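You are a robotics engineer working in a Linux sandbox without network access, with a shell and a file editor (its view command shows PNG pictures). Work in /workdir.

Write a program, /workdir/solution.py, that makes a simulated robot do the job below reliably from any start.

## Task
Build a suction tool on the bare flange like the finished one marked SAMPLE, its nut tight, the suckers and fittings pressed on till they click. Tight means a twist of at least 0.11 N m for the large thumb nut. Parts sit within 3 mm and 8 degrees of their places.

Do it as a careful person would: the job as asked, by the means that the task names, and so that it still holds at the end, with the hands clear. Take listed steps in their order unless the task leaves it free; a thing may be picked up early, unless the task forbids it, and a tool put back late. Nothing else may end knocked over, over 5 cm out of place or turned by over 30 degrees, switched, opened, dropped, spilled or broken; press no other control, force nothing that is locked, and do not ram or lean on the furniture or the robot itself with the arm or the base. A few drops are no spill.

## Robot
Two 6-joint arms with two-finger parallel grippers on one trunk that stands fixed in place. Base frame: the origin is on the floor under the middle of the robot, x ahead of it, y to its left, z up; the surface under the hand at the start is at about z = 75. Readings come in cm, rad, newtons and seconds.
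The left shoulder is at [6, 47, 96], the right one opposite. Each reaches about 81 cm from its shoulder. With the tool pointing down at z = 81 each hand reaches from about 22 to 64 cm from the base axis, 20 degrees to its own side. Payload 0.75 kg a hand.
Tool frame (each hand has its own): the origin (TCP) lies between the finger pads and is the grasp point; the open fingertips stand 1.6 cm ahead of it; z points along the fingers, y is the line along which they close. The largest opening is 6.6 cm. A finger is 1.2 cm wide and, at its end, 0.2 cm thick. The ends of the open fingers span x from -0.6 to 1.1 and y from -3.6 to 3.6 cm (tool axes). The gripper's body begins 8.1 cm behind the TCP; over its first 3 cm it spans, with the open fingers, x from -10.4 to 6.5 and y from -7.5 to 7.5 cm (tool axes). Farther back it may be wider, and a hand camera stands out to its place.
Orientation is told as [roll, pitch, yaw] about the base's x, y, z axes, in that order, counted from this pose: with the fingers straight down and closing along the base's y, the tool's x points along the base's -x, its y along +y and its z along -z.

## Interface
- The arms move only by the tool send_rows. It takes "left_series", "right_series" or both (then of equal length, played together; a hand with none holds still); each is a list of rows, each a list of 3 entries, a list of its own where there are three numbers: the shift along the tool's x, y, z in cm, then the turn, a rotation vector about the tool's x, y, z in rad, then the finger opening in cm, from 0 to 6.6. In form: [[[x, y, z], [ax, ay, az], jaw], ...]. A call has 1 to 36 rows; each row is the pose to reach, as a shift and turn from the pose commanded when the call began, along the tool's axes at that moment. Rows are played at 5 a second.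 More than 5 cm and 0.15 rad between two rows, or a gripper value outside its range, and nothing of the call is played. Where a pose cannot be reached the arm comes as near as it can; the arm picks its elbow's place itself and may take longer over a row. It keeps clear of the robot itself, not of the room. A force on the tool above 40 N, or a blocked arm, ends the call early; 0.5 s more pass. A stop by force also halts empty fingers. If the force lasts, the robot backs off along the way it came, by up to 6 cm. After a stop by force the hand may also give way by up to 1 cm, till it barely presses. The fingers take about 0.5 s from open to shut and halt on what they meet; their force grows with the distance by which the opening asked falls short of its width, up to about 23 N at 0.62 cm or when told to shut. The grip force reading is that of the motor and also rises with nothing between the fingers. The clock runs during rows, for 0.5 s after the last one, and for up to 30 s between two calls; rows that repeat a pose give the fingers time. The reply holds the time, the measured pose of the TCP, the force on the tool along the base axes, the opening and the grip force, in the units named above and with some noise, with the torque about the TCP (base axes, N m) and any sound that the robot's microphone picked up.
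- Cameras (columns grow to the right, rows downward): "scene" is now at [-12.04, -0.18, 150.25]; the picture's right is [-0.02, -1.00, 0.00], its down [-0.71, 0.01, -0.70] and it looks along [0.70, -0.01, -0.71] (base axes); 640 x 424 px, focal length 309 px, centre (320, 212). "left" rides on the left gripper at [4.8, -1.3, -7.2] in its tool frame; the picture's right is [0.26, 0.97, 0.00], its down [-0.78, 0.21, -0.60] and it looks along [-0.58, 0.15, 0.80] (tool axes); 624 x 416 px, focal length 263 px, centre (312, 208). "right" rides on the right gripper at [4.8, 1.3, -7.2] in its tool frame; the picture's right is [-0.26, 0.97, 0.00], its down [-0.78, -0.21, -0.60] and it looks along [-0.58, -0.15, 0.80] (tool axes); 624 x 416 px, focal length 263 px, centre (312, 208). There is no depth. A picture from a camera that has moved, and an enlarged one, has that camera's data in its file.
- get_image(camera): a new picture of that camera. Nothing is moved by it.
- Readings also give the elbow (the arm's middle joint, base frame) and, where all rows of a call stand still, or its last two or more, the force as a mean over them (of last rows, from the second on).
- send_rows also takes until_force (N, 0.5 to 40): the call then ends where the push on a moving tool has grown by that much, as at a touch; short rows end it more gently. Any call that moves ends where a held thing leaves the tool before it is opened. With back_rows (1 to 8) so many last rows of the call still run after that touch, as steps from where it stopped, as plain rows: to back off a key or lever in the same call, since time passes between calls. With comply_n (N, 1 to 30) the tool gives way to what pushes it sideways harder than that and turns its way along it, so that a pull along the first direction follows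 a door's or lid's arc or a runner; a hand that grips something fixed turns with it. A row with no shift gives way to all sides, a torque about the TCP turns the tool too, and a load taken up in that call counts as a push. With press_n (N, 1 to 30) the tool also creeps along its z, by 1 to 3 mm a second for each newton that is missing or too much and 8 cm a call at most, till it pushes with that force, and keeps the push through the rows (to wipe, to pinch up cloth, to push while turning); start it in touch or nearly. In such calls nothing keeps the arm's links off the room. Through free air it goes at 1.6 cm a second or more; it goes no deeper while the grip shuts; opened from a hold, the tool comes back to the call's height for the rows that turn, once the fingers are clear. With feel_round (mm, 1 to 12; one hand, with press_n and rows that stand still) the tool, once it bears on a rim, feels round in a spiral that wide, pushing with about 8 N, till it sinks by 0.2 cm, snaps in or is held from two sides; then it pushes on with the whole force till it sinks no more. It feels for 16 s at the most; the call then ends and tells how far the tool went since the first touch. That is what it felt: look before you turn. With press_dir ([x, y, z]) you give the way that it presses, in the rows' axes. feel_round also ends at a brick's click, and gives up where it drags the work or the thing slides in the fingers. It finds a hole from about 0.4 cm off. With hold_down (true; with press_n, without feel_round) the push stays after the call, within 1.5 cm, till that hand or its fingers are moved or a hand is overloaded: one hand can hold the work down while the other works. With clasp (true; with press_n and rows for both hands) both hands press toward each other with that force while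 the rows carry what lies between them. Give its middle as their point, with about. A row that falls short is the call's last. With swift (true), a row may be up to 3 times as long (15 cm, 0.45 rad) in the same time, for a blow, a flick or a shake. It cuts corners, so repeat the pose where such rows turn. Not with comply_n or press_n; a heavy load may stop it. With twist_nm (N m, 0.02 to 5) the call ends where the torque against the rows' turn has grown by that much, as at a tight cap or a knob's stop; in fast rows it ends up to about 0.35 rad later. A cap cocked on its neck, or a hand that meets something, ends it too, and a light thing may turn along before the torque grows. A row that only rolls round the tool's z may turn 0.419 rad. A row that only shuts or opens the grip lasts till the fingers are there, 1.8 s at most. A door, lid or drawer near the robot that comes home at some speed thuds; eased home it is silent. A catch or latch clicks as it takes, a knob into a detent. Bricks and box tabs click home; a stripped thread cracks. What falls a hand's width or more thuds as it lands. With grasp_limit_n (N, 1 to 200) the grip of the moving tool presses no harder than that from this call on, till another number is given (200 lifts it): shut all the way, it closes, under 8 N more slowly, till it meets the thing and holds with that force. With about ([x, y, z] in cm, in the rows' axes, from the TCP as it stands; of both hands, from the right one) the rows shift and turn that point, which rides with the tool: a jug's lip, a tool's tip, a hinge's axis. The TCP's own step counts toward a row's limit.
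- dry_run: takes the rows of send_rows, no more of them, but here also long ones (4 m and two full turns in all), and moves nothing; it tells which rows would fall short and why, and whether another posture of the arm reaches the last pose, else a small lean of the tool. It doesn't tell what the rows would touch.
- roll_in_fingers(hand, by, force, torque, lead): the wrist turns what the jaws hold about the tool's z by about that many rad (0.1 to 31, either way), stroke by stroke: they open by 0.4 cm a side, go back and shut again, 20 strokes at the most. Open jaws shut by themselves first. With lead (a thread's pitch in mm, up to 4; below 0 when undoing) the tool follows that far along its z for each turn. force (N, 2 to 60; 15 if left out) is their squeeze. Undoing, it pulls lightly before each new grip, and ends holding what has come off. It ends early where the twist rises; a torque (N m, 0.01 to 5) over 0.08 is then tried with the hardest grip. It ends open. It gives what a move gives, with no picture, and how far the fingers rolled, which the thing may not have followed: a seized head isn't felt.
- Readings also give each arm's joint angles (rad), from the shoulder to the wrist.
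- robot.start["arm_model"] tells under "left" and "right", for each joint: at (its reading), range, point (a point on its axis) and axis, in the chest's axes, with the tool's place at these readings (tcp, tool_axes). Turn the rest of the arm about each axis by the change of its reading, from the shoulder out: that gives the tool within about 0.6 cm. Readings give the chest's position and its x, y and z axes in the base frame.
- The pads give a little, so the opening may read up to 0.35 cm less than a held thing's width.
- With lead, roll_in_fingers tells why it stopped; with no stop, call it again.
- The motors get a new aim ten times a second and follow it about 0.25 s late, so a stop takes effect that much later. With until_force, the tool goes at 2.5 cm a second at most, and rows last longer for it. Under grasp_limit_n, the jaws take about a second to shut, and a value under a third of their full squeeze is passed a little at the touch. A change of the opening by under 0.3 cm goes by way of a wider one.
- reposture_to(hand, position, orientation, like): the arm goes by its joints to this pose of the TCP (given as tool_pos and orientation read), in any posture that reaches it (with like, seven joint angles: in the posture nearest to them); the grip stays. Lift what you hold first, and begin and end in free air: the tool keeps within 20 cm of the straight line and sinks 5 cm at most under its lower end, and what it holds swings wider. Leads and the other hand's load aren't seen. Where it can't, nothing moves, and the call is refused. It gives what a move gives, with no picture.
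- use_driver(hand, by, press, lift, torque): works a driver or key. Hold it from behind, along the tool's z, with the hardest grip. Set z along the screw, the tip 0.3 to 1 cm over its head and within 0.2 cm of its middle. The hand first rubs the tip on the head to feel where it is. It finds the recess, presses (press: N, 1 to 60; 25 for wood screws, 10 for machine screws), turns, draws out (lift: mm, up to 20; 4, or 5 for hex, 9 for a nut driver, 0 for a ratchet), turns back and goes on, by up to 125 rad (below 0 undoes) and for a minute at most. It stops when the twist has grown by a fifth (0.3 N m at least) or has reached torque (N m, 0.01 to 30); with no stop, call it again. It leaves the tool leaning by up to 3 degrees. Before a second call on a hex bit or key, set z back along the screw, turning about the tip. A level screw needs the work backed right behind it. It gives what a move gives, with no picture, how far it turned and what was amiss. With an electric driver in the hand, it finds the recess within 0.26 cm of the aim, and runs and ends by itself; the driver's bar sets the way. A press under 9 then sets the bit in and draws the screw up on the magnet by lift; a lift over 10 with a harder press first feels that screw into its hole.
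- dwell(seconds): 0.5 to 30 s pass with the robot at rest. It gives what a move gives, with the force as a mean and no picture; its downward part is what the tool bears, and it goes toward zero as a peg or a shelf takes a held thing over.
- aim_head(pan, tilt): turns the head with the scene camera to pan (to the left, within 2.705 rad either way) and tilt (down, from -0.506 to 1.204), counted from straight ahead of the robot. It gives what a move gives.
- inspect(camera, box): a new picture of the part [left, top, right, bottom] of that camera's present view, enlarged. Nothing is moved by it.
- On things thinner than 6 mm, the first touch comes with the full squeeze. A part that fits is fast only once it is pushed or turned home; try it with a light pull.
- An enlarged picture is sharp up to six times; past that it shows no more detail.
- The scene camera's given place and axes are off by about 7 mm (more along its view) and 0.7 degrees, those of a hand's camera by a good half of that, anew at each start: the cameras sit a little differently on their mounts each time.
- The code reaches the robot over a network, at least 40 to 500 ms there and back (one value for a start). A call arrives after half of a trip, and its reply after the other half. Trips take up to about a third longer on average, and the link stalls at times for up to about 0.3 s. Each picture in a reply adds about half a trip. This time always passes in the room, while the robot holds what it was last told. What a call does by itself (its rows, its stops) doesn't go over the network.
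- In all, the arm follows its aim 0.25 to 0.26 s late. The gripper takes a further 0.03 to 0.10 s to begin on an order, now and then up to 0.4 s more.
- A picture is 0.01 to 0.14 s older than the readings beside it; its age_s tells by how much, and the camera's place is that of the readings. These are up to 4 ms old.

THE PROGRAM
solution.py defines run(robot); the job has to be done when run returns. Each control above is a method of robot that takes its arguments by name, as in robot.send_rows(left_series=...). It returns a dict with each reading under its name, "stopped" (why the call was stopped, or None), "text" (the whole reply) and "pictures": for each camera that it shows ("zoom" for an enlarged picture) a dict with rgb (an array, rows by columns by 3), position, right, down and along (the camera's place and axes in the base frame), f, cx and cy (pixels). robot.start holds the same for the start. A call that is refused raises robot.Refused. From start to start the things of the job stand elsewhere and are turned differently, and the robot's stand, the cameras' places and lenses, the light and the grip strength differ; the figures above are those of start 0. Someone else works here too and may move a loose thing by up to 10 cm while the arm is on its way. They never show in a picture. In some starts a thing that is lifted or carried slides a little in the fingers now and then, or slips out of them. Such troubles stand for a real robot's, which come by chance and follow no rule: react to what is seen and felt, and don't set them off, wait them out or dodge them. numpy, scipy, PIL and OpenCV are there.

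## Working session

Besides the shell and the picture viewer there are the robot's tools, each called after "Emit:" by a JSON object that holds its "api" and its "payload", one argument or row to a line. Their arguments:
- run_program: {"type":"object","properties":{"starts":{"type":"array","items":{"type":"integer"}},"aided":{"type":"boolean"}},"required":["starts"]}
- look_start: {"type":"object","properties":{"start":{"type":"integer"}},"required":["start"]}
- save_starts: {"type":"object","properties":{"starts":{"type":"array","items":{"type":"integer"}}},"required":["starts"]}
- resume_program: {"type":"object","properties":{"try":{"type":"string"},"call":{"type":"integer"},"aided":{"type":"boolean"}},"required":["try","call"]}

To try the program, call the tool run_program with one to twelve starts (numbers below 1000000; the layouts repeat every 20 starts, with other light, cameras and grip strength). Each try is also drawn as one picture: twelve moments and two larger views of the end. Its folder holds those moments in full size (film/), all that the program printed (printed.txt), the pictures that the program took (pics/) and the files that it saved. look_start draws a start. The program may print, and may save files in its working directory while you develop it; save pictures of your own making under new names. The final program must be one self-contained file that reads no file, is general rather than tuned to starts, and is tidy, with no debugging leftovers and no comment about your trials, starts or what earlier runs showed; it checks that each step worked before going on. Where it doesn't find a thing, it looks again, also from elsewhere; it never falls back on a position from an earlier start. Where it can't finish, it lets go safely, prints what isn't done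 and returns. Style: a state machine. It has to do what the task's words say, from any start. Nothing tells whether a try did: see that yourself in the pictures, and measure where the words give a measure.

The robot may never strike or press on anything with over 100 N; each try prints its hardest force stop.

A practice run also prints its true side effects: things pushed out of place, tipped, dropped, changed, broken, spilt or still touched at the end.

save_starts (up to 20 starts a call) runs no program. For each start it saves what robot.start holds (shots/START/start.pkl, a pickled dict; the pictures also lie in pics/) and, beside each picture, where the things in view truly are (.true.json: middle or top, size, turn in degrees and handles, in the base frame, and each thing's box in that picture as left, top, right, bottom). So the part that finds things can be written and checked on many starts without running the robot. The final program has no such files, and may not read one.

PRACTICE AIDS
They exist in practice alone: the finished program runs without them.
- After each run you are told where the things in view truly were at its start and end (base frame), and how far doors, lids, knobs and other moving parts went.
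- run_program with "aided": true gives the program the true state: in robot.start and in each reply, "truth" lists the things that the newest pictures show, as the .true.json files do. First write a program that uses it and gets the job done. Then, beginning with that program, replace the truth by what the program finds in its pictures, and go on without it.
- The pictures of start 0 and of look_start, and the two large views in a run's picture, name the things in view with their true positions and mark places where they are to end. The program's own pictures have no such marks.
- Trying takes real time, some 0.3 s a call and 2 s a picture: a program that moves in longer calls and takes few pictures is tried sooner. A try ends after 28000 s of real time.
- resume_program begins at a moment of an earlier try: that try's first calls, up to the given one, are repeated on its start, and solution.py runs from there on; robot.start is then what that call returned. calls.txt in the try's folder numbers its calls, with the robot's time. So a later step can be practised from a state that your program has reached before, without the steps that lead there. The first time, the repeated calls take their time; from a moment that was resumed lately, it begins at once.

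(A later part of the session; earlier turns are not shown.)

```bash
cd /workdir && ls && cat build.sh && wc -l src/*.py exp1.py && cat src/a_geometry.py src/b_shapes.py
```

```text
__pycache__
build.sh
core.py
dbg.py
exp1.py
lib0.py
m1.py
m2.py
m3.py
m4.py
m5.py
m6.py
mont.py
pics
rec.py
runs
sheet.py
shots
solution.py
src
start0
t1.py
t2.py
tab.py
tags.py
v
vis0.py
#!/bin/bash
cd /workdir; cat src/*.py > core.py
  104 src/a_geometry.py
  141 src/b_shapes.py
  189 src/c_vision.py
  196 src/e_hand.py
  140 exp1.py
  770 total
"""Builds the suction tool on the bare flange.

The parts are found by colour in the head camera and measured by fitting the edges of their
shapes in the hand cameras. Each arm first calibrates itself on its own fingers and on the
flange. A state machine then fetches, seats and checks one part after the other.
Lengths are in cm, angles in rad, poses are 4 x 4 matrices.
"""
from dataclasses import dataclass
from enum import Enum, auto
from functools import cached_property, lru_cache

import cv2
import numpy as np
from scipy.optimize import least_squares
from scipy.spatial import ConvexHull
from scipy.spatial.transform import Rotation

BENCH = 75.0
UP = np.array([0.0, 0.0, 1.0])


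# ---------------------------------------------------------------- geometry

def pose(position=(0, 0, 0), axes=None):
    out = np.eye(4)
    out[:3, 3] = position
    if axes is not None:
        out[:3, :3] = axes
    return out


def rot(vector):
    return cv2.Rodrigues(np.array(vector, float))[0]


def rotvec(axes):
    return Rotation.from_matrix(axes).as_rotvec()


def inv(frame):
    return pose(-frame[:3, :3].T @ frame[:3, 3], frame[:3, :3].T)


def apply(frame, points):
    return np.asarray(points, float) @ frame[:3, :3].T + frame[:3, 3]


def norm(vectors):
    return np.linalg.norm(vectors, axis=-1)


def unit(vectors):
    return vectors / np.maximum(norm(vectors), 1e-12)[..., None]


def wrap(angle):
    return (angle + np.pi) % (2 * np.pi) - np.pi


def bearing(vector):
    return np.arctan2(vector[1], vector[0])


def level(angle):
    """The horizontal unit vector with this bearing."""
    return np.array([np.cos(angle), np.sin(angle), 0.0])


def shifted(frame, by):
    return pose(frame[:3, 3] + by, frame[:3, :3])


def on_bench(position, yaw=0.0):
    return pose([position[0], position[1], BENCH], rot(yaw * UP))


def step(six):
    """The pose for a shift and a rotation vector."""
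    return pose(six[:3], rot(six[3:6]))


def swing(start, end):
    """The shortest rotation that takes one unit vector to another."""
    axis = np.cross(start, end)
    return rot(unit(axis) * np.arctan2(norm(axis), start @ end))


def tilt(frame):
    return np.arccos(np.clip(frame[2, 2], -1, 1))


def rectangle(half_x, half_y):
    return np.array([[half_x, half_y], [-half_x, half_y], [-half_x, -half_y], [half_x, -half_y]])


def polygon(radius, corners, at=(0, 0)):
    angles = np.arange(corners) * 2 * np.pi / corners
    return radius * np.c_[np.cos(angles), np.sin(angles)] + at


def lifted(outline, z):
    return np.c_[outline, np.full(len(outline), z)]


# ---------------------------------------------------------------- shapes

class Shape:
    """Sample points on the edges of a body, and the convex solids that it is made of."""

    def __init__(self):
        self.points, self.tangents, self.cones, self.solids = [], [], [], []

    def line(self, start, end, spacing=0.25):
        start, end = np.array(start, float), np.array(end, float)
        count = max(2, round(norm(end - start) / spacing))
        self.points.append(start + (np.arange(count)[:, None] + 0.5) / count * (end - start))
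        self.tangents.append(np.tile(unit(end - start), (count, 1)))
        return self

    def outline(self, corners, z, spacing=0.25):
        corners = lifted(corners, z)
        for start, end in zip(corners, np.roll(corners, -1, 0)):
            self.line(start, end, spacing)
        return self

    def circle(self, radius, z, at=(0, 0)):
        ring = polygon(1.0, round(10 + 35 * radius))
        self.points.append(lifted(radius * ring + at, z))
        self.tangents.append(lifted(ring[:, ::-1] * [-1, 1], 0))
        return self

    def solid(self, lower, z_lower, upper, z_upper):
        self.solids.append(np.vstack([lifted(lower, z_lower), lifted(upper, z_upper)]))
        return self

    def prism(self, corners, bottom, top, spacing=0.25):
        self.outline(corners, top, spacing).outline(corners, bottom, 2 * spacing)
        for corner in corners:
            self.line([*corner, bottom], [*corner, top], spacing)
        return self.solid(corners, bottom, corners, top)

    def lathe(self, profile, rims, at=(0, 0)):
        """A turned body with a profile of (radius, z); rims lists the corners that show as edges."""
        for index in rims:
            self.circle(*profile[index], at)
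        for (r0, z0), (r1, z1) in zip(profile, profile[1:]):
            if z1 > z0:
                self.cones.append((np.array(at, float), r0, z0, r1, z1))
                self.solid(polygon(r0, 20, at), z0, polygon(r1, 20, at), z1)
        return self

    def add(self, other, frame):
        """Takes in another shape that stands upright at this frame."""
        self.points += [apply(frame, points) for points in other.points]
        self.tangents += [tangents @ frame[:3, :3].T for tangents in other.tangents]
        self.solids += [apply(frame, corners) for corners in other.solids]
        self.cones += [(apply(frame, [*at, 0])[:2], r0, z0 + frame[2, 3], r1, z1 + frame[2, 3])
                       for at, r0, z0, r1, z1 in other.cones]
        return self

    def edges(self, eye):
        """Edge points and their tangents, with the turned bodies' outlines as seen from eye."""
        sides = Shape()
        for at, r0, z0, r1, z1 in self.cones:
            toward = eye[:2] - at
            cosine = (r0 + (r1 - r0) * (eye[2] - z0) / (z1 - z0)) / max(norm(toward), 1e-6)
            if abs(cosine) < 0.95:
                for sign in (1, -1):
                    out = level(bearing(toward) + sign * np.arccos(cosine))[:2]
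                    sides.line([*(at + r0 * out), z0], [*(at + r1 * out), z1], 0.15)
        return np.vstack(self.points + sides.points), np.vstack(self.tangents + sides.tangents)

    @cached_property
    def faces(self):
        return [np.unique(ConvexHull(corners).equations.round(6), axis=0) for corners in self.solids]

    @cached_property
    def corners(self):
        return np.vstack(self.solids)

    def hides(self, eye, points, margin=-0.005):
        """Which of the points lie behind the body, grown by margin."""
        hidden = np.zeros(len(points), bool)
        for faces in self.faces:
            rate = (points - eye) @ faces[:, :3].T
            rate[abs(rate) < 1e-9] = 1e-9
            crossing = (margin - faces[:, :3] @ eye - faces[:, 3]) / rate
            enters = np.where(rate < 0, crossing, 0).max(1)
            hidden |= enters < np.where(rate > 0, crossing, 1).min(1).clip(max=1)
        return hidden

    def distance(self, points):
        """A lower bound of each point's distance from the body; below zero inside it."""
        return np.min([(points @ faces[:, :3].T + faces[:, 3]).max(-1) for faces in self.faces], 0)


PLATE = rectangle(5.2, 4.6)
PLATE_TOP, POST_TOP, STUD_TOP = 1.5, 5.86, 7.66
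AIR_IN, VENT = (-3.6, -3.0), (3.6, -3.0)
PIN_SPAN = 5.6


def flange_shape():
    shape = Shape().outline(PLATE, PLATE_TOP - 0.01).outline(PLATE, 0.55, 0.8)
    shape.solid(PLATE, 0, PLATE, PLATE_TOP - 0.01).outline(PLATE, 0.01, 0.8)
    for corner in PLATE:
        shape.line([*corner, 0], [*corner, PLATE_TOP])
    post, crown = rectangle(0.8, 0.55), rectangle(0.65, 0.4)
    shape.prism(post, PLATE_TOP, 5.7).outline(crown, POST_TOP).solid(post, 5.7, crown, POST_TOP)
    shape.lathe([(0.395, POST_TOP), (0.395, 7.42), (0.3, STUD_TOP)], [2])
    shape.circle(0.543, PLATE_TOP, AIR_IN).circle(0.386, PLATE_TOP, VENT)
    for screw in ((-4.0, 3.4), (4.0, 3.4)):
        shape.circle(0.387, 1.53, screw).circle(0.2, 1.55, screw)
    return shape


def cross_arm_shape(hole, shoulder):
    shape = Shape().prism(rectangle(6.8, 1.3), 0.01, 0.99).outline(rectangle(*hole), 1.0, 0.15)
    for at in ((-PIN_SPAN, 0), (PIN_SPAN, 0)):
        shape.prism(polygon(0.64, 6, at), 1.0, shoulder)
        shape.lathe([(0.3, shoulder), (0.3, shoulder + 0.68), (0.2, shoulder + 0.8)], [0, 1, 2], at)
    return shape


@lru_cache(maxsize=64)
def finger_shape(opening):
    """Both fingers in the tool frame."""
    shape = Shape()
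    for sign in (1, -1):
        def placed(points, sign=sign):
            return (np.array(points) + [0, opening / 2, 0]) * [1, sign, 1]

        def slab(x_back, x_front, y_inner, y_outer, z):
            return [[x, y, z] for x in (x_back, x_front) for y in (y_inner, y_outer)]

        shape.line(*placed([[0.852, 0.427, 1.317], [1.67, 1.933, -2.5]]), 0.15)
        shape.line(*placed([[0.83, 0.01, 1.52], [-0.151, 0.01, 1.526]]), 0.07)
        shape.line(*placed([[-0.151, 0.01, 1.526], [-2.153, 0.568, -4.0]]), 0.2)
        waist = slab(-2.15, 1.9, 0.57, 2.75, -4.0)
        shape.solids.append(placed(slab(-0.15, 0.88, 0.0, 0.15, 1.53) + waist))
        shape.solids.append(placed(waist + slab(-2.5, 2.5, 0.7, 2.9, -5.2) + slab(-2.5, 2.5, 0.7, 2.9, -6.0)
                                   + slab(-2.5, 1.6, 0.9, 2.9, -8.1)))
    return shape
```

```bash
cd /workdir && cat src/c_vision.py src/e_hand.py
```

```text
# ---------------------------------------------------------------- measuring in pictures

class Picture:
    """A picture with its camera's pose, and the (shape, pose) pairs that block its view."""

    DIRECTIONS = 8

    def __init__(self, shot, frame=None, blockers=()):
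        self.rgb = np.ascontiguousarray(shot["rgb"], np.uint8)
        self.size = np.array(self.rgb.shape[1::-1])
        self.focal = shot["f"]
        self.centre = np.array([shot["cx"], shot["cy"]]) - 0.5
        self.frame = self.given_frame(shot) if frame is None else frame
        self.blockers = list(blockers)

    @staticmethod
    def given_frame(shot):
        axes = np.array([shot["right"], shot["down"], shot["along"]]).T
        return pose(shot["position"], Rotation.from_matrix(axes).as_matrix())

    @property
    def eye(self):
        return self.frame[:3, 3]

    def project(self, points):
        local = (np.asarray(points) - self.eye) @ self.frame[:3, :3]
        return self.centre + self.focal * local[..., :2] / np.maximum(local[..., 2:], 0.01)

    def at_height(self, pixels, z):
        """Where the rays through these pixels meet the level z."""
        flat = (np.asarray(pixels, float) - self.centre) / self.focal
        rays = np.concatenate([flat, np.ones_like(flat[..., :1])], -1) @ self.frame[:3, :3].T
        return self.eye + rays * (z - self.eye[2]) / np.minimum(rays[..., 2:], -1e-3)

    def shows(self, pixels, border=3):
        return ((pixels > border) & (pixels < self.size - 1 - border)).all(-1)

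    def blocked(self, points):
        hidden = np.zeros(len(points), bool)
        for shape, frame in self.blockers:
            back = inv(frame)
            hidden |= shape.hides(apply(back, self.eye), apply(back, points), 0.08)
        return hidden

    @cached_property
    def tones(self):
        """Brightness and two colour differences, on a scale that evens out the light."""
        root = np.sqrt(cv2.GaussianBlur(self.rgb.astype(np.float32), (0, 0), 0.9) + 8)
        return cv2.transform(root, np.float32([[0.4, 0.4, 0.4], [1, -1, 0], [0.5, 0.5, -1]]))

    @cached_property
    def edge_distances(self):
        """For each direction, every pixel's distance from the nearest edge that faces that way."""
        smooth = cv2.GaussianBlur(self.tones, (0, 0), 0.8)
        dx, dy = cv2.Sobel(smooth, -1, 1, 0) / 8, cv2.Sobel(smooth, -1, 0, 1) / 8
        xx, xy, yy = (dx * dx).sum(2), (dx * dy).sum(2), (dy * dy).sum(2)
        angle, strength = 0.5 * np.arctan2(2 * xy, xx - yy), np.sqrt(xx + yy)
        strength *= 100 / max(0.045, 2.2 * np.median(strength))
        edges = cv2.Canny(np.int16(strength * np.cos(angle)), np.int16(strength * np.sin(angle)),
                          100, 200, L2gradient=True) > 0
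        maps = []
        for index in range(self.DIRECTIONS):
            facing = np.cos(2 * (angle - index * np.pi / self.DIRECTIONS)) > 0.75
            maps.append(cv2.distanceTransform(np.uint8(~(edges & facing)), cv2.DIST_L2, 3))
        return np.pad(np.minimum(maps, 999), ((0, 0), (1, 1), (1, 1)), constant_values=999)

    def edge_distance(self, pixels, normals):
        direction = np.rint(np.arctan2(normals[..., 1], normals[..., 0]) * self.DIRECTIONS / np.pi)
        at = np.clip(np.rint(pixels) + 1, 0, self.size + 1).astype(int)
        return self.edge_distances[direction.astype(int) % self.DIRECTIONS, at[..., 1], at[..., 0]]

    def trace(self, points, tangents):
        """The pixels of edge points and the edges' normals there."""
        pixels = self.project(points)
        along = unit(self.project(points + 0.01 * tangents) - pixels)
        return pixels, along[..., ::-1] * [1, -1]

    def visible_edges(self, shape, frame):
        """The edge points and tangents in view, in the shape's own frame."""
        eye = apply(inv(frame), self.eye)
        points, tangents = shape.edges(eye)
        placed = apply(frame, points)
        seen = self.shows(self.project(placed)) & ~shape.hides(eye, points) & ~self.blocked(placed)
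        return points[seen], tangents[seen]

    def edge_offsets(self, pixels, normals, reach):
        """How far along each normal the likeliest edge lies, and how much it can be trusted."""
        offsets = np.arange(-reach - 1.5, reach + 1.6, 0.5)
        across = pixels[:, None] + offsets[:, None] * normals[:, None]
        along = (normals[:, ::-1] * [1, -1])[:, None]
        profile = sum(cv2.remap(self.tones, np.float32(across + side * along), None, cv2.INTER_LINEAR,
                                borderMode=cv2.BORDER_REPLICATE) for side in range(-2, 3)) / 5
        slope = norm(profile[:, 2:] - profile[:, :-2])
        before, here, after, offsets = slope[:, :-2], slope[:, 1:-1], slope[:, 2:], offsets[2:-2]
        trust = np.where((here >= before) & (here > after), np.clip((here - 0.06) / 0.25, 0, 1), 0)
        best = np.arange(len(pixels)), (trust * np.exp(-(offsets / reach) ** 2 * 1.4)).argmax(1)
        fine = (before - after)[best] / (4 * (before - 2 * here + after)[best] - 1e-9)
        return offsets[best[1]] + fine.clip(-0.5, 0.5), trust[best]


@dataclass
class Fit:
    frame: np.ndarray
    matched: float  # how many of the shape's edge points lie on edges of the pictures
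    seen: int       # how many are in view

    @property
    def share(self):
        return self.matched / max(self.seen, 30)


def moved(frame, pivot, six):
    return pivot @ step(six) @ inv(pivot) @ frame


def rough_fits(picture, shape, frame, pivot, spread, count):
    """A few distinct offsets from the frame at which the shape's edges lie near the picture's."""
    points, tangents = picture.visible_edges(shape, frame)
    if len(points) < 12:
        return []
    chance = np.random.default_rng(0)
    chosen = chance.permutation(len(points))[:110]
    local = inv(pivot) @ frame
    points, tangents = apply(local, points[chosen]), tangents[chosen] @ local[:3, :3].T

    def traced(offsets):
        turns = (pivot[:3, :3] @ Rotation.from_rotvec(offsets[:, 3:]).as_matrix()).transpose(0, 2, 1)
        return picture.trace(points @ turns + apply(pivot, offsets[:, :3])[:, None], tangents @ turns)

    pixels = traced(np.vstack([np.zeros(6), np.diag(spread) * 0.01]))[0]
    rates = (pixels[1:] - pixels[0]).reshape(6, -1) / 0.01
    metric = rates @ rates.T / len(points)
    blur = max(2.5, 0.3 * np.sqrt(np.linalg.eigvalsh(metric)[-1]))
    trials = np.vstack([np.zeros(6), chance.normal(size=(1200, 6)) * 1.2])
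    while True:
        nearness = 1 / (1 + (picture.edge_distance(*traced(trials * spread)) / blur) ** 2)
        ranked = trials[np.argsort(0.003 * (trials ** 2).sum(1) - nearness.mean(1))]
        leaders = []
        while len(ranked) and len(leaders) < 10:
            leaders.append(ranked[0])
            apart = ranked - ranked[0]
            ranked = ranked[((apart @ metric) * apart).sum(1) > (1.2 * blur) ** 2]
        if blur <= 2.5:
            return [leader * spread for leader in leaders[:count]]
        scatter = np.linalg.cholesky(np.linalg.inv(metric / (0.7 * blur) ** 2 + 2 * np.eye(6)))
        parents = np.array(leaders)[(chance.random(500) ** 2 * len(leaders)).astype(int)]
        trials = np.vstack([leaders, parents + chance.normal(size=(500, 6)) @ scatter.T])
        blur *= 0.65


def fine_fit(pictures, shape, frame, pivot, spread, six):
    """Draws the shape onto the nearest edges, starting at the offset six."""
    for index, reach in enumerate((7, 5, 4, 3, 2, 2)):
        current = moved(frame, pivot, six)
        if index % 3 == 0:
            samples = [(picture, *picture.visible_edges(shape, current)) for picture in pictures]
            samples = [sample for sample in samples if len(sample[1])]
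            if not samples:
                return Fit(current, 0, 0)
        nudged = [moved(frame, pivot, six + 1e-4 * axis) for axis in np.eye(6)]
        rows = []
        for picture, points, tangents in samples:
            pixels, normals = picture.trace(apply(current, points), tangents @ current[:3, :3].T)
            rates = [((picture.project(apply(other, points)) - pixels) * normals).sum(1) / 1e-4 for other in nudged]
            rows.append(np.column_stack([*rates, *picture.edge_offsets(pixels, normals, reach)]))
        rows = np.vstack(rows)
        rates, offsets, trust = rows[:, :6], rows[:, 6], rows[:, 7]
        prior, change = 3 / np.square(spread), np.zeros(6)
        for width in reach * np.array([0.9, 0.7, 0.55, 0.45]):
            weighted = rates.T * (trust / (1 + ((offsets - rates @ change) / width) ** 2) ** 2)
            change = np.linalg.solve(weighted @ rates + np.diag(prior), weighted @ offsets - prior * six)
        six = six + change
    current = moved(frame, pivot, six)
    near = np.concatenate([
        picture.edge_distance(*picture.trace(apply(current, points), tangents @ current[:3, :3].T)) < 2.5
        for picture, points, tangents in samples])
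    matched = (near / (1 + ((offsets - rates @ change) / 1.5) ** 2)).sum()
    return Fit(current, matched - 0.3 * np.square(six / spread).sum(), len(near))


def fit(pictures, shape, frame, spread, pivot=None, starts=3):
    """Finds the shape near a frame that is known to within spread (shifts, turns) about pivot."""
    spread = np.array(spread, float)
    if pivot is None:
        pivot = pose(frame[:3, 3])
    offsets = [np.zeros(6)] + (rough_fits(pictures[0], shape, frame, pivot, spread, starts) if starts else [])
    return max((fine_fit(pictures, shape, frame, pivot, spread, six) for six in offsets), key=lambda f: f.share)


# ---------------------------------------------------------------- the arms

OPEN = 6.6
FINGERTIP = np.array([0.36, 0.0, 1.53])  # the middle between the fingers' ends, in the tool frame


def tool_axes(heading, lean=0.0):
    """The tool with its camera looking toward heading, and its fingers leaning that way."""
    return rot(heading * UP) @ rot([0, -lean, 0]) @ np.diag([-1.0, 1.0, -1.0])


def tool_at(point, axes, offset=FINGERTIP):
    """The tool pose that brings a point of the tool to a point of the room."""
    return pose(point - axes @ offset, axes)


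class Hand:
    """One arm: its true pose from the readings, and moves that allow for its soft joints."""

    FRICTION = np.array([0.004, 0.012, 0, 0.006, 0.0015, 0.001, 0.003])  # how far a moving joint trails
    SAG = np.array([0, 0.004, 0, -0.002, 0, 0.022, 0])
    GIVE = 1 / np.array([43, 200, np.inf, 227, 35, 37, 10]) / 100        # rad per N cm
    WRIST = 20.0                                                         # from the wrist's centre to the TCP

    def __init__(self, robot, side):
        start = robot.start
        self.robot, self.side = robot, side
        self.model = start["arm_model"][side]
        self.chest = pose(start["chest position"], np.array(start["chest axes"]).T)
        self.shoulder = apply(self.chest, self.model["point"][1])
        self.zero = np.zeros(7)
        self.sense = np.zeros(7)
        self.jaw = OPEN
        self.heard = ""
        self.read(start)
        self.given_mount = inv(self.reading) @ Picture.given_frame(start["pictures"][side])
        self.mount = self.given_mount
        self.restart_command()

    # kinematics

    def forward(self, joints):
        """The tool pose and the Jacobian at these joint angles."""
        frame, axes, points = self.chest, [], []
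        for axis, point, turn in zip(unit(np.array(self.model["axis"])), self.model["point"],
                                     joints - self.model["at"]):
            axes.append(frame[:3, :3] @ axis)
            points.append(apply(frame, point))
            turned = rot(axis * turn)
            frame = frame @ pose(point - turned @ point, turned)
        frame = frame @ self.tool
        return frame, np.hstack([np.cross(axes, frame[:3, 3] - points), axes]).T

    @cached_property
    def tool(self):
        return pose(self.model["tcp"], Rotation.from_matrix(np.array(self.model["tool_axes"]).T).as_matrix())

    def solve(self, goal, joints=None):
        """The joint angles for a tool pose, near the given or the present ones."""
        joints = self.joints if joints is None else joints
        weights = np.array([1, 1, 1, 20, 20, 20])
        for _ in range(40):
            frame, jacobian = self.forward(joints)
            miss = weights * np.r_[goal[:3, 3] - frame[:3, 3], rotvec(goal[:3, :3] @ frame[:3, :3].T)]
            if norm(miss) < 1e-3:
                break
            jacobian = weights[:, None] * jacobian
            change = np.linalg.solve(jacobian.T @ jacobian + 0.3 * np.eye(7), jacobian.T @ miss)
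            joints = joints + change * min(1, 0.4 / abs(change).max())
            joints[3] = max(joints[3], 0.25)
        return np.r_[joints[:6], wrap(joints[6])]

    def correction(self, joints, zero):
        """Takes a pose as it is read to the true one, given the joints' zero errors."""
        return self.forward(joints + zero)[0] @ inv(self.forward(joints)[0])

    @property
    def frame(self):
        return self.correction(self.joints, self.zero) @ self.reading

    def toward(self, point):
        return bearing(point[:2] - self.shoulder[:2])

    def stretch(self, goal):
        return norm(apply(goal, [0, 0, -self.WRIST]) - self.shoulder)

    # readings and pictures

    def read(self, reply):
        turn = Rotation.from_euler("xyz", reply[f"{self.side}_orientation"]).as_matrix()
        self.reading = pose(reply[f"{self.side}_tool_pos"], turn @ tool_axes(0))
        self.joints = np.array(reply[f"{self.side}_joint angles"], float)
        self.opening = reply[f"{self.side}_gripper_width"]
        self.reply = reply

    def picture(self, shot):
        self.reading = Picture.given_frame(shot) @ inv(self.given_mount)
        frame = self.frame
        return Picture(shot, frame @ self.mount, [(finger_shape(round(self.opening, 2)), frame)])

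    def look(self, points=None, margin=0.5):
        """A picture from the hand's camera, enlarged about the given points."""
        if points is None:
            return self.picture(self.robot.get_image(camera=self.side)["pictures"][self.side])
        whole = Picture(self.robot.start["pictures"][self.side], self.frame @ self.mount)
        box = zoom_box(whole, points, margin)
        return self.picture(self.robot.inspect(camera=self.side, box=box)["pictures"]["zoom"])

    # moves

    def restart_command(self):
        """Takes the commanded pose from the readings, after the robot has changed it by itself."""
        self.lead = -self.SAG
        self.command = self.forward(self.solve(self.reading) + self.lead + self.FRICTION * self.sense)[0]

    def play(self, commands, jaws=None, **options):
        """Sends commanded poses as rows. True if they were all played."""
        jaws = [self.jaw] * len(commands) if jaws is None else jaws
        for first in range(0, len(commands), 36):
            rows = []
            for command, jaw in zip(commands[first:first + 36], jaws[first:]):
                change = inv(self.command) @ command
                rows.append([change[:3, 3].tolist(), rotvec(change[:3, :3]).tolist(), float(jaw)])
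            reply = self.robot.send_rows(**{f"{self.side}_series": rows}, **options)
            self.command, self.jaw = command, jaw
            self.read(reply)
            if reply["stopped"] or "out of reach" in reply["text"]:
                self.restart_command()
                return False
        return True

    def follow(self, goals, pushes=None, rest=1, **options):
        """Leads the tool through true poses; with pushes, bearing down with so many newtons."""
        joints, commands = self.solve(self.reading), [self.command]
        for index, goal in enumerate(goals):
            wanted = self.solve(goal, joints) - self.zero
            self.sense = np.clip(self.sense + (wanted - joints) / 0.004, -1, 1)
            joints = wanted
            wanted = wanted + self.lead + self.FRICTION * self.sense
            if pushes is not None:
                wanted = wanted - self.GIVE * self.forward(joints)[1][2] * pushes[index]
            commands += between(commands[-1], self.forward(wanted)[0], 4.9, 0.148)
        done = self.play(commands[1:] + commands[-1:] * rest, **options)
        if done and pushes is None:
            self.note_lead()
        return done

    def note_lead(self):
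        self.lead = self.solve(self.command) - self.solve(self.reading) - self.FRICTION * self.sense

    def path(self, goal, stride):
        """Poses on the straight way to the goal, with the wrist turning the way that it can."""
        start = self.frame
        first, last = self.solve(start), self.solve(goal)
        turns = [self.forward(first + share * (last - first))[0][:3, :3] for share in np.linspace(0, 1, 7)]
        turn = 6 * max(norm(rotvec(one.T @ other)) for one, other in zip(turns, turns[1:]))
        count = int(max(norm(goal[:3, 3] - start[:3, 3]) / stride, turn / 0.135)) + 1
        return [pose(start[:3, 3] + share * (goal[:3, 3] - start[:3, 3]),
                     self.forward(first + share * (last - first))[0][:3, :3])
                for share in np.arange(1, count + 1) / count]

    def move(self, goal, stride=3.0, rest=1):
        return self.follow(self.path(goal, stride), rest=rest)

    def nudge(self, point, by, turn=0.0):
        """Shifts a point that rides with the tool sideways by the wrist alone, which has little friction."""
        joints = self.solve(self.command)
        frame, jacobian = self.forward(self.joints + self.zero)
        sweep = jacobian[:3, 4:] + np.cross(jacobian[3:, 4:].T, point - frame[:3, 3]).T
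        joints[4:] += np.linalg.solve(np.vstack([sweep[:2], jacobian[5, 4:]]), [by[0], by[1], turn])
        if self.play([self.forward(joints)[0]] * 2):
            self.note_lead()

    def set_jaw(self, *openings, **options):
        return self.play([self.command] * len(openings), openings, **options)


def between(start, end, stride, turn):
    """Even steps from one pose to another, none longer than stride and turn."""
    change = inv(start) @ end
    six = np.r_[change[:3, 3], rotvec(change[:3, :3])]
    count = int(max(norm(six[:3]) / stride, norm(six[3:]) / turn)) + 1
    return [start @ step(six * (index + 1) / count) for index in range(count)]


def zoom_box(whole, points, margin):
    """The part of a camera's whole view, in its proportions, that holds these points."""
    points = np.atleast_2d(points)
    pixels = whole.project(points)
    spare = margin * whole.focal / norm(points - whole.eye).mean()
    low, high = (pixels.min(0) - spare).clip(0, whole.size), (pixels.max(0) + spare).clip(0, whole.size)
    half = whole.size / 2 * np.clip(((high - low) / whole.size).max(), 1 / 6, 0.98)
    middle = np.clip((low + high) / 2, half, whole.size - half)
    return np.rint(np.r_[middle - half, middle + half]).astype(int).tolist()
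```

```bash
cd /workdir && cat exp1.py rec.py dbg.py
```

```text
from core import *
from rec import Rec
import sys
np.set_printoptions(precision=2,suppress=True,linewidth=200)
LOG=open('dev.txt','w')
def log(*a): print(*[round(float(x),2) if isinstance(x,float) else x for x in a],file=LOG,flush=True)
FL=flange_shape()
SH={'red collar':Shape().lathe([(1.5,.05),(1.5,2.35)],[0,1]).circle(1.088,2.4),
'blue sucker':Shape().lathe([(.85,0),(.85,.9),(1.2,1.2),(.85,1.5),(1.35,2.1)],[0,2,4]),
'large thumb nut':Shape().lathe([(.72,0),(.72,.4),(1.21,.4),(1.21,1.35)],[0,2,3]).circle(.436,1.38),
'black hose fitting':Shape().lathe([(.485,0),(.485,.78),(.9,.78),(.9,2),(.716,2),(.716,2.46)],[0,2,3,5]).circle(.378,2.48),
'brass silencer':Shape().lathe([(.339,0),(.339,.77),(.685,1.17),(.685,2.39),(.484,2.6)],[0,3,4]),
'black cross arm':cross_arm_shape((.82,.57),2.4),'white cross arm':cross_arm_shape((.57,.82),1.4)}
def tr(r,name,near=None):
    ts=[t for t in r['truth'] if t['name']==name]
    if not ts: return None
    return min(ts,key=lambda t:0 if near is None else norm(np.array(t['centre'])[:2]-near[:2]))
def tp(t): return on_bench(t['centre'],np.radians(t['yaw']))
def ts(h,name):
    t=tr(h.reply,name,h.frame[:3,3]); f=tr(h.reply,'bare tool flange')
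    return (t and (t['centre'],t['tilt'],t['yaw'],t['foot_top_z'][0]),f and (f['centre'],f['tilt'],f['yaw']))
def extra(r):
    return {k:v for k,v in r.items() if not k.startswith(('left_','right_','chest','head','text','truth','pictures','clock')) and 'allow a turn' not in k and v}
def st(h,name,tag):
    r=h.reply; log('  ',tag,'t',r['clock'],'tip',apply(h.frame,FINGERTIP),'w',h.opening,r[h.side+'_grasp_force'],'F',r[h.side+'_force'],ts(h,name),extra(r) or '')
def park(h): h.move(pose([30,np.sign(h.shoulder[1])*38,102],tool_axes(0)),4,0)
def calibrate(h,F):
    az=h.toward(F[:3,3]); obs=[]; mounts=[]
    for k,(turn,lean,high,back) in enumerate([(0,0,15,3),(.9,0,12,0),(0,.45,12,10),(-.9,0,12,0),(0,0,11.5,2)]):
        G=pose(F[:3,3]+high*UP-level(az+turn)*back-level(az)*2,tool_axes(az+turn,lean))
        while h.stretch(G)>58: G=pose(G[:3,3]-level(az)*.3,rot(-.02*level(az+np.pi/2))@G[:3,:3])
        h.move(G,rest=2)
        if k<2:
            p=h.look(); f=finger_shape(h.opening); out=Shape(); out.points,out.tangents=f.points,f.tangents; p.blockers=[]
            r=fit([p],out,h.frame,[.4,.4,.4,.003,.003,.003],h.frame); h.mount=inv(r.frame)@p.frame
            log('mount',(h.mount@inv(h.given_mount))[:3,3],r.share)
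        p=h.look(apply(F,FL.corners),2 if k==0 else 1)
        r=fit([p],FL,F,[1.2,1.2,.6,.05,.05,.07],pose(F[:3,3]+2*UP))
        obs.append((h.joints,h.reading,inv(p.frame)@r.frame))
        def res(x):
            o=[x[:6]/[.017,.012,.012,.04,.04,.05],x[6:12]/[.04,.04,.04,.003,.003,.003]]
            for q,T,seen in obs:
                d=inv(on_bench(x[12:14],x[14]))@h.correction(q,np.insert(x[:6],2,0))@T@step(x[6:12])@h.mount@seen
                o.append(np.r_[d[:3,3]/.05,rotvec(d[:3,:3])/.003])
            return np.concatenate(o)
        s=least_squares(res,np.r_[np.zeros(12),F[:2,3],bearing(F[:3,0])]); x=s.x
        h.zero=np.insert(x[:6],2,0); F=on_bench(x[12:14],x[14])
        log('cal',r.share,np.degrees(x[:6]),x[6:9],np.degrees(x[9:12]),x[12:14],np.degrees(x[14]),abs(s.fun).max())
    h.mount=step(x[6:12])@h.mount
    return F
def pick(h,name,T,heading,tipz,width,**opt):
    S=SH[name]; rnd='arm' not in name; ax=tool_axes(heading)
    for high,sp in((6,.6),(3,.15)):
        h.jaw=min(OPEN,width+2)
        h.move(tool_at(T[:3,3]+UP*high,ax))
        p=h.look(apply(T,S.corners),3*sp+.3)
        r=fit([p],S,T,[sp,sp,.06,.004,.004,1e-4 if rnd else .03]); T=r.frame; log(' see',name,T[:3,3],r.share)
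        if not rnd: heading=heading+wrap(2*(bearing(T[:3,0])-heading))/2; ax=tool_axes(heading)
    h.move(tool_at(T[:3,3]+UP*(tipz+.6),ax),1); st(h,name,'above')
    G=tool_at(T[:3,3]+UP*tipz,ax); h.move(G,.4); st(h,name,'down')
    for k in range(3):
        tip=apply(h.frame,FINGERTIP); e=T[:3,3]-tip
        if norm(e[:2])<.06: break
        h.nudge(tip,e); st(h,name,'nudge')
    held=inv(h.frame)@T; held[1,3]=0
    h.set_jaw(width+.8,width+.4,width,width-.4,0,0,**opt); st(h,name,'shut')
    h.move(shifted(h.frame,3*UP),1.5); st(h,name,'lift')
    log(' held prior',held[:3,3],held[:3,2]*57.3)
    return see_held(h,name,held)
def see_held(h,name,held):
    S=SH[name]; p=h.look(apply(h.frame@held,S.corners),.4)
    r=fit([p],S,h.frame@held,[.15,.05,.15,.02,.06,1e-4 if 'arm' not in name else .02],h.frame@pose(FINGERTIP-.5*UP)); held=inv(h.frame)@r.frame
    log(' held',held[:3,3],held[:3,2]*57.3,r.share,'world',r.frame[:3,3],np.degrees(tilt(r.frame)))
    return held
def place(h,name,held,F,A,seat,entry,heading,force):
    S=SH[name]; rnd='arm' not in name
    def goal(z):
        P=F@seat
        if rnd:
            ax=tool_axes(heading); ax=swing(ax@held[:3,2],UP)@ax
            return tool_at(np.r_[P[:2,3],F[2,3]+z],ax,held[:3,3])
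        P=min((P,P@pose(axes=rot(np.pi*UP))),key=lambda P:abs(wrap(bearing(-(P@inv(held))[:3,0])-heading))).copy(); P[2,3]=F[2,3]+z
        return P@inv(held)
    def err():
        d=inv(F@seat)@h.frame@held
        return d[:3,3],np.degrees(np.r_[d[:2,2],0 if rnd else wrap(2*bearing(d[:3,0]))/2])
    up=h.frame.copy(); up[2,3]=BENCH+13.5
    h.move(up,rest=0); G=goal(10.5); h.move(G); st(h,name,'over')
    for z,sp in((max(entry+2.5,8.3*(entry==POST_TOP)),.3),(entry+.45,.1)):
        h.move(goal(z),1)
        held=see_held(h,name,held)
        p=h.look(apply(F,A.corners),.5); p.blockers.append((S,h.frame@held))
        r=fit([p],A,F,[sp,sp,.1,.005,.005,sp/8]); F=r.frame; log(' flange',F[:3,3],np.degrees(rotvec(F[:3,:3])),r.share,r.seen,'err',*err())
        for k in range(6):
            P=h.frame@held; e=(F@seat)[:3,3]-P[:3,3]
            if norm(e[:2])<sp*.35: break
            h.nudge(P[:3,3],e*.8,-np.radians(err()[1][2])); log('   nudge',*err())
    st(h,name,'ready')
    G=h.frame; z0=err()[0][2]; z=z0
    for zz,f in((z0-.4,0),(z0-.8,0),(0,0),(0,4),(0,8),(0,12),(0,16),(0,22),(0,28)):
        if f>force: break
        n=max(3,int(abs(z-zz)/.25))
        h.follow([shifted(G,UP*(q-z0)) for q in np.linspace(z,zz,n+1)[1:]],np.linspace(max(0,f-4),f,n+1)[1:]); z=zz
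        log('   push',zz,f,'err',*err()); st(h,name,'')
        if 'click' in h.reply['text']: break
    h.follow([shifted(G,-z0*UP)]*3,[f*.6,f*.3,0]); st(h,name,'eased')
    return F,held
def release(h,name,width):
    h.set_jaw(width,width+.6,width+1.2); st(h,name,'open')
    h.follow(h.path(shifted(h.frame,3*UP),1),[0]*9); G=h.frame.copy(); G[2,3]=BENCH+13.5; h.move(G); h.look(); h.set_jaw(OPEN); st(h,name,'clear')
def run(robot):
    robot=Rec(robot); S=robot.start
    H=[Hand(robot,s) for s in('left','right')]
    for h in H: park(h)
    F0=tp(tr(S,'bare tool flange')); FF={}
    for h in H: FF[h]=calibrate(h,F0); park(h)
    placed=[]
    suck=[t for t in S['truth'] if t['name']=='blue sucker']; last=None
    for name,seat,entry,tipz,width,force in [('black hose fitting',pose([*AIR_IN,.72]),1.5,1.0,1.8,28),('brass silencer',pose([*VENT,.72]),1.5,1.25,1.4,28),('red collar',pose([0,0,1.5]),POST_TOP,.9,3,4),
        ('black cross arm',pose([0,0,3.9]),POST_TOP,.25,2.6,4),('white cross arm',pose([0,0,4.9],rot(UP*np.pi/2)),POST_TOP,.25,2.6,4),('large thumb nut',pose([0,0,7.2]),STUD_TOP,.45,2.45,4)]+[('blue sucker',pose([x,y,6.3]),7.1,.6,2.7,28) for x,y in((5.6,0),(-5.6,0),(0,5.6),(0,-5.6))]:
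        t=suck.pop() if 'sucker' in name else tr(S,name); T=tp(t)
        h=min(H,key=lambda h:max(norm((T[:3,3]-h.shoulder)[:2]),norm(((F0@seat)[:3,3]-h.shoulder)[:2])))
        if last is not None and last is not h: park(last)
        last=h; F=FF[h]; log('=====',name,h.side,t['centre'],norm((T[:3,3]-h.shoulder)[:2]),norm(((F0@seat)[:3,3]-h.shoulder)[:2]))
        hd=h.toward(T[:3,3])
        if 'arm' in name: hd+=wrap(2*(bearing(T[:3,0])-hd))/2
        h.move(tool_at(T[:3,3]+UP*12,tool_axes(hd)))
        h.look(); h.set_jaw(OPEN); T=tp(tr(h.reply,name,T[:3,3]) or t)
        held=pick(h,name,T,hd,tipz,width)
        A=Shape().add(FL,pose())
        for n,s in placed: A.add(SH[n],s)
        hd=h.toward((F@seat)[:3,3])
        if entry==1.5:
            inward=bearing(F[:3,3]-(F@seat)[:3,3]); hd=inward+np.clip(wrap(hd-inward),-1.3,1.3)
        FF[h],held=place(h,name,held,F,A,seat,entry,hd,force)
        if 'nut' in name:
            for k in range(4):
                r=robot.roll_in_fingers(hand=h.side,by=20,force=15,torque=.15,lead=1.25); h.read(r); h.restart_command(); st(h,name,'roll'); h.look()
            seat=pose([0,0,5.9])
        release(h,name,width); placed.append((name,seat))
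"""dev only: records every call of a try, for offline study"""
import pickle,glob,os,time,numpy as np,cv2
class Rec:
    def __init__(s,robot):
        s._r=robot; s.start=robot.start; s.Refused=robot.Refused
        s.f=open('log.pkl','wb'); s._put('start',{},robot.start)
    def _put(s,name,kw,r):
        r=dict(r); r['pictures']={c:{k:v for k,v in p.items() if k!='rgb'} for c,p in r.get('pictures',{}).items()}
        pickle.dump((name,kw,r),s.f); s.f.flush()
    def note(s,**kw):
        pickle.dump(('note',kw,{'pictures':{}}),s.f); s.f.flush()
    def __getattr__(s,name):
        def f(**kw):
            try: r=getattr(s._r,name)(**kw)
            except s.Refused as e:
                s._put(name,kw,{'refused':str(e)}); raise
            s._put(name,kw,r); return r
        return f
class Pic(dict):
    def __missing__(s,k):
        if k=='rgb': return np.ascontiguousarray(cv2.imread(s['file'])[...,::-1])
        raise KeyError(k)
def folder(run):
    return glob.glob(f'/workdir/runs/{int(run):03d}_*')[0] if str(run).isdigit() else run
def load(run):
    d=folder(run); out=[]
    with open(d+'/log.pkl','rb') as f:
        while True:
            try: out.append(pickle.load(f))
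            except EOFError: break
    files=sorted(glob.glob(d+'/pics/*.png'),key=lambda x:int(os.path.basename(x).split('_')[0]))
    by={}
    for x in files: by.setdefault(os.path.basename(x)[:-4].split('_')[1],[]).append(x)
    for c in by:
        users=[r for n,kw,r in out if c in r['pictures']]
        fs=by[c][len(by[c])-len(users):]
        for r,x in zip(users,fs): r['pictures'][c]=Pic(r['pictures'][c],file=x)
    return out
import numpy as np,cv2
from vis0 import sheet
np.set_printoptions(precision=2,suppress=True,linewidth=200)
def overlay(p,shape,frame,im=None,col=(255,0,255)):
    im=p.rgb.copy() if im is None else im
    pts,_=p.visible_edges(shape,frame)
    for q in p.project(pts@frame[:3,:3].T+frame[:3,3]): cv2.circle(im,tuple((q*16).round().astype(int)),12,col,-1,cv2.LINE_AA,4)
    return im
def solids(p,shape,frame,im,col=(0,255,0)):
    for s in shape.solids:
        q=p.project(s@frame[:3,:3].T+frame[:3,3]).clip(-3000,3000).astype(np.int32); cv2.polylines(im,[cv2.convexHull(q)],True,col)
    return im
```

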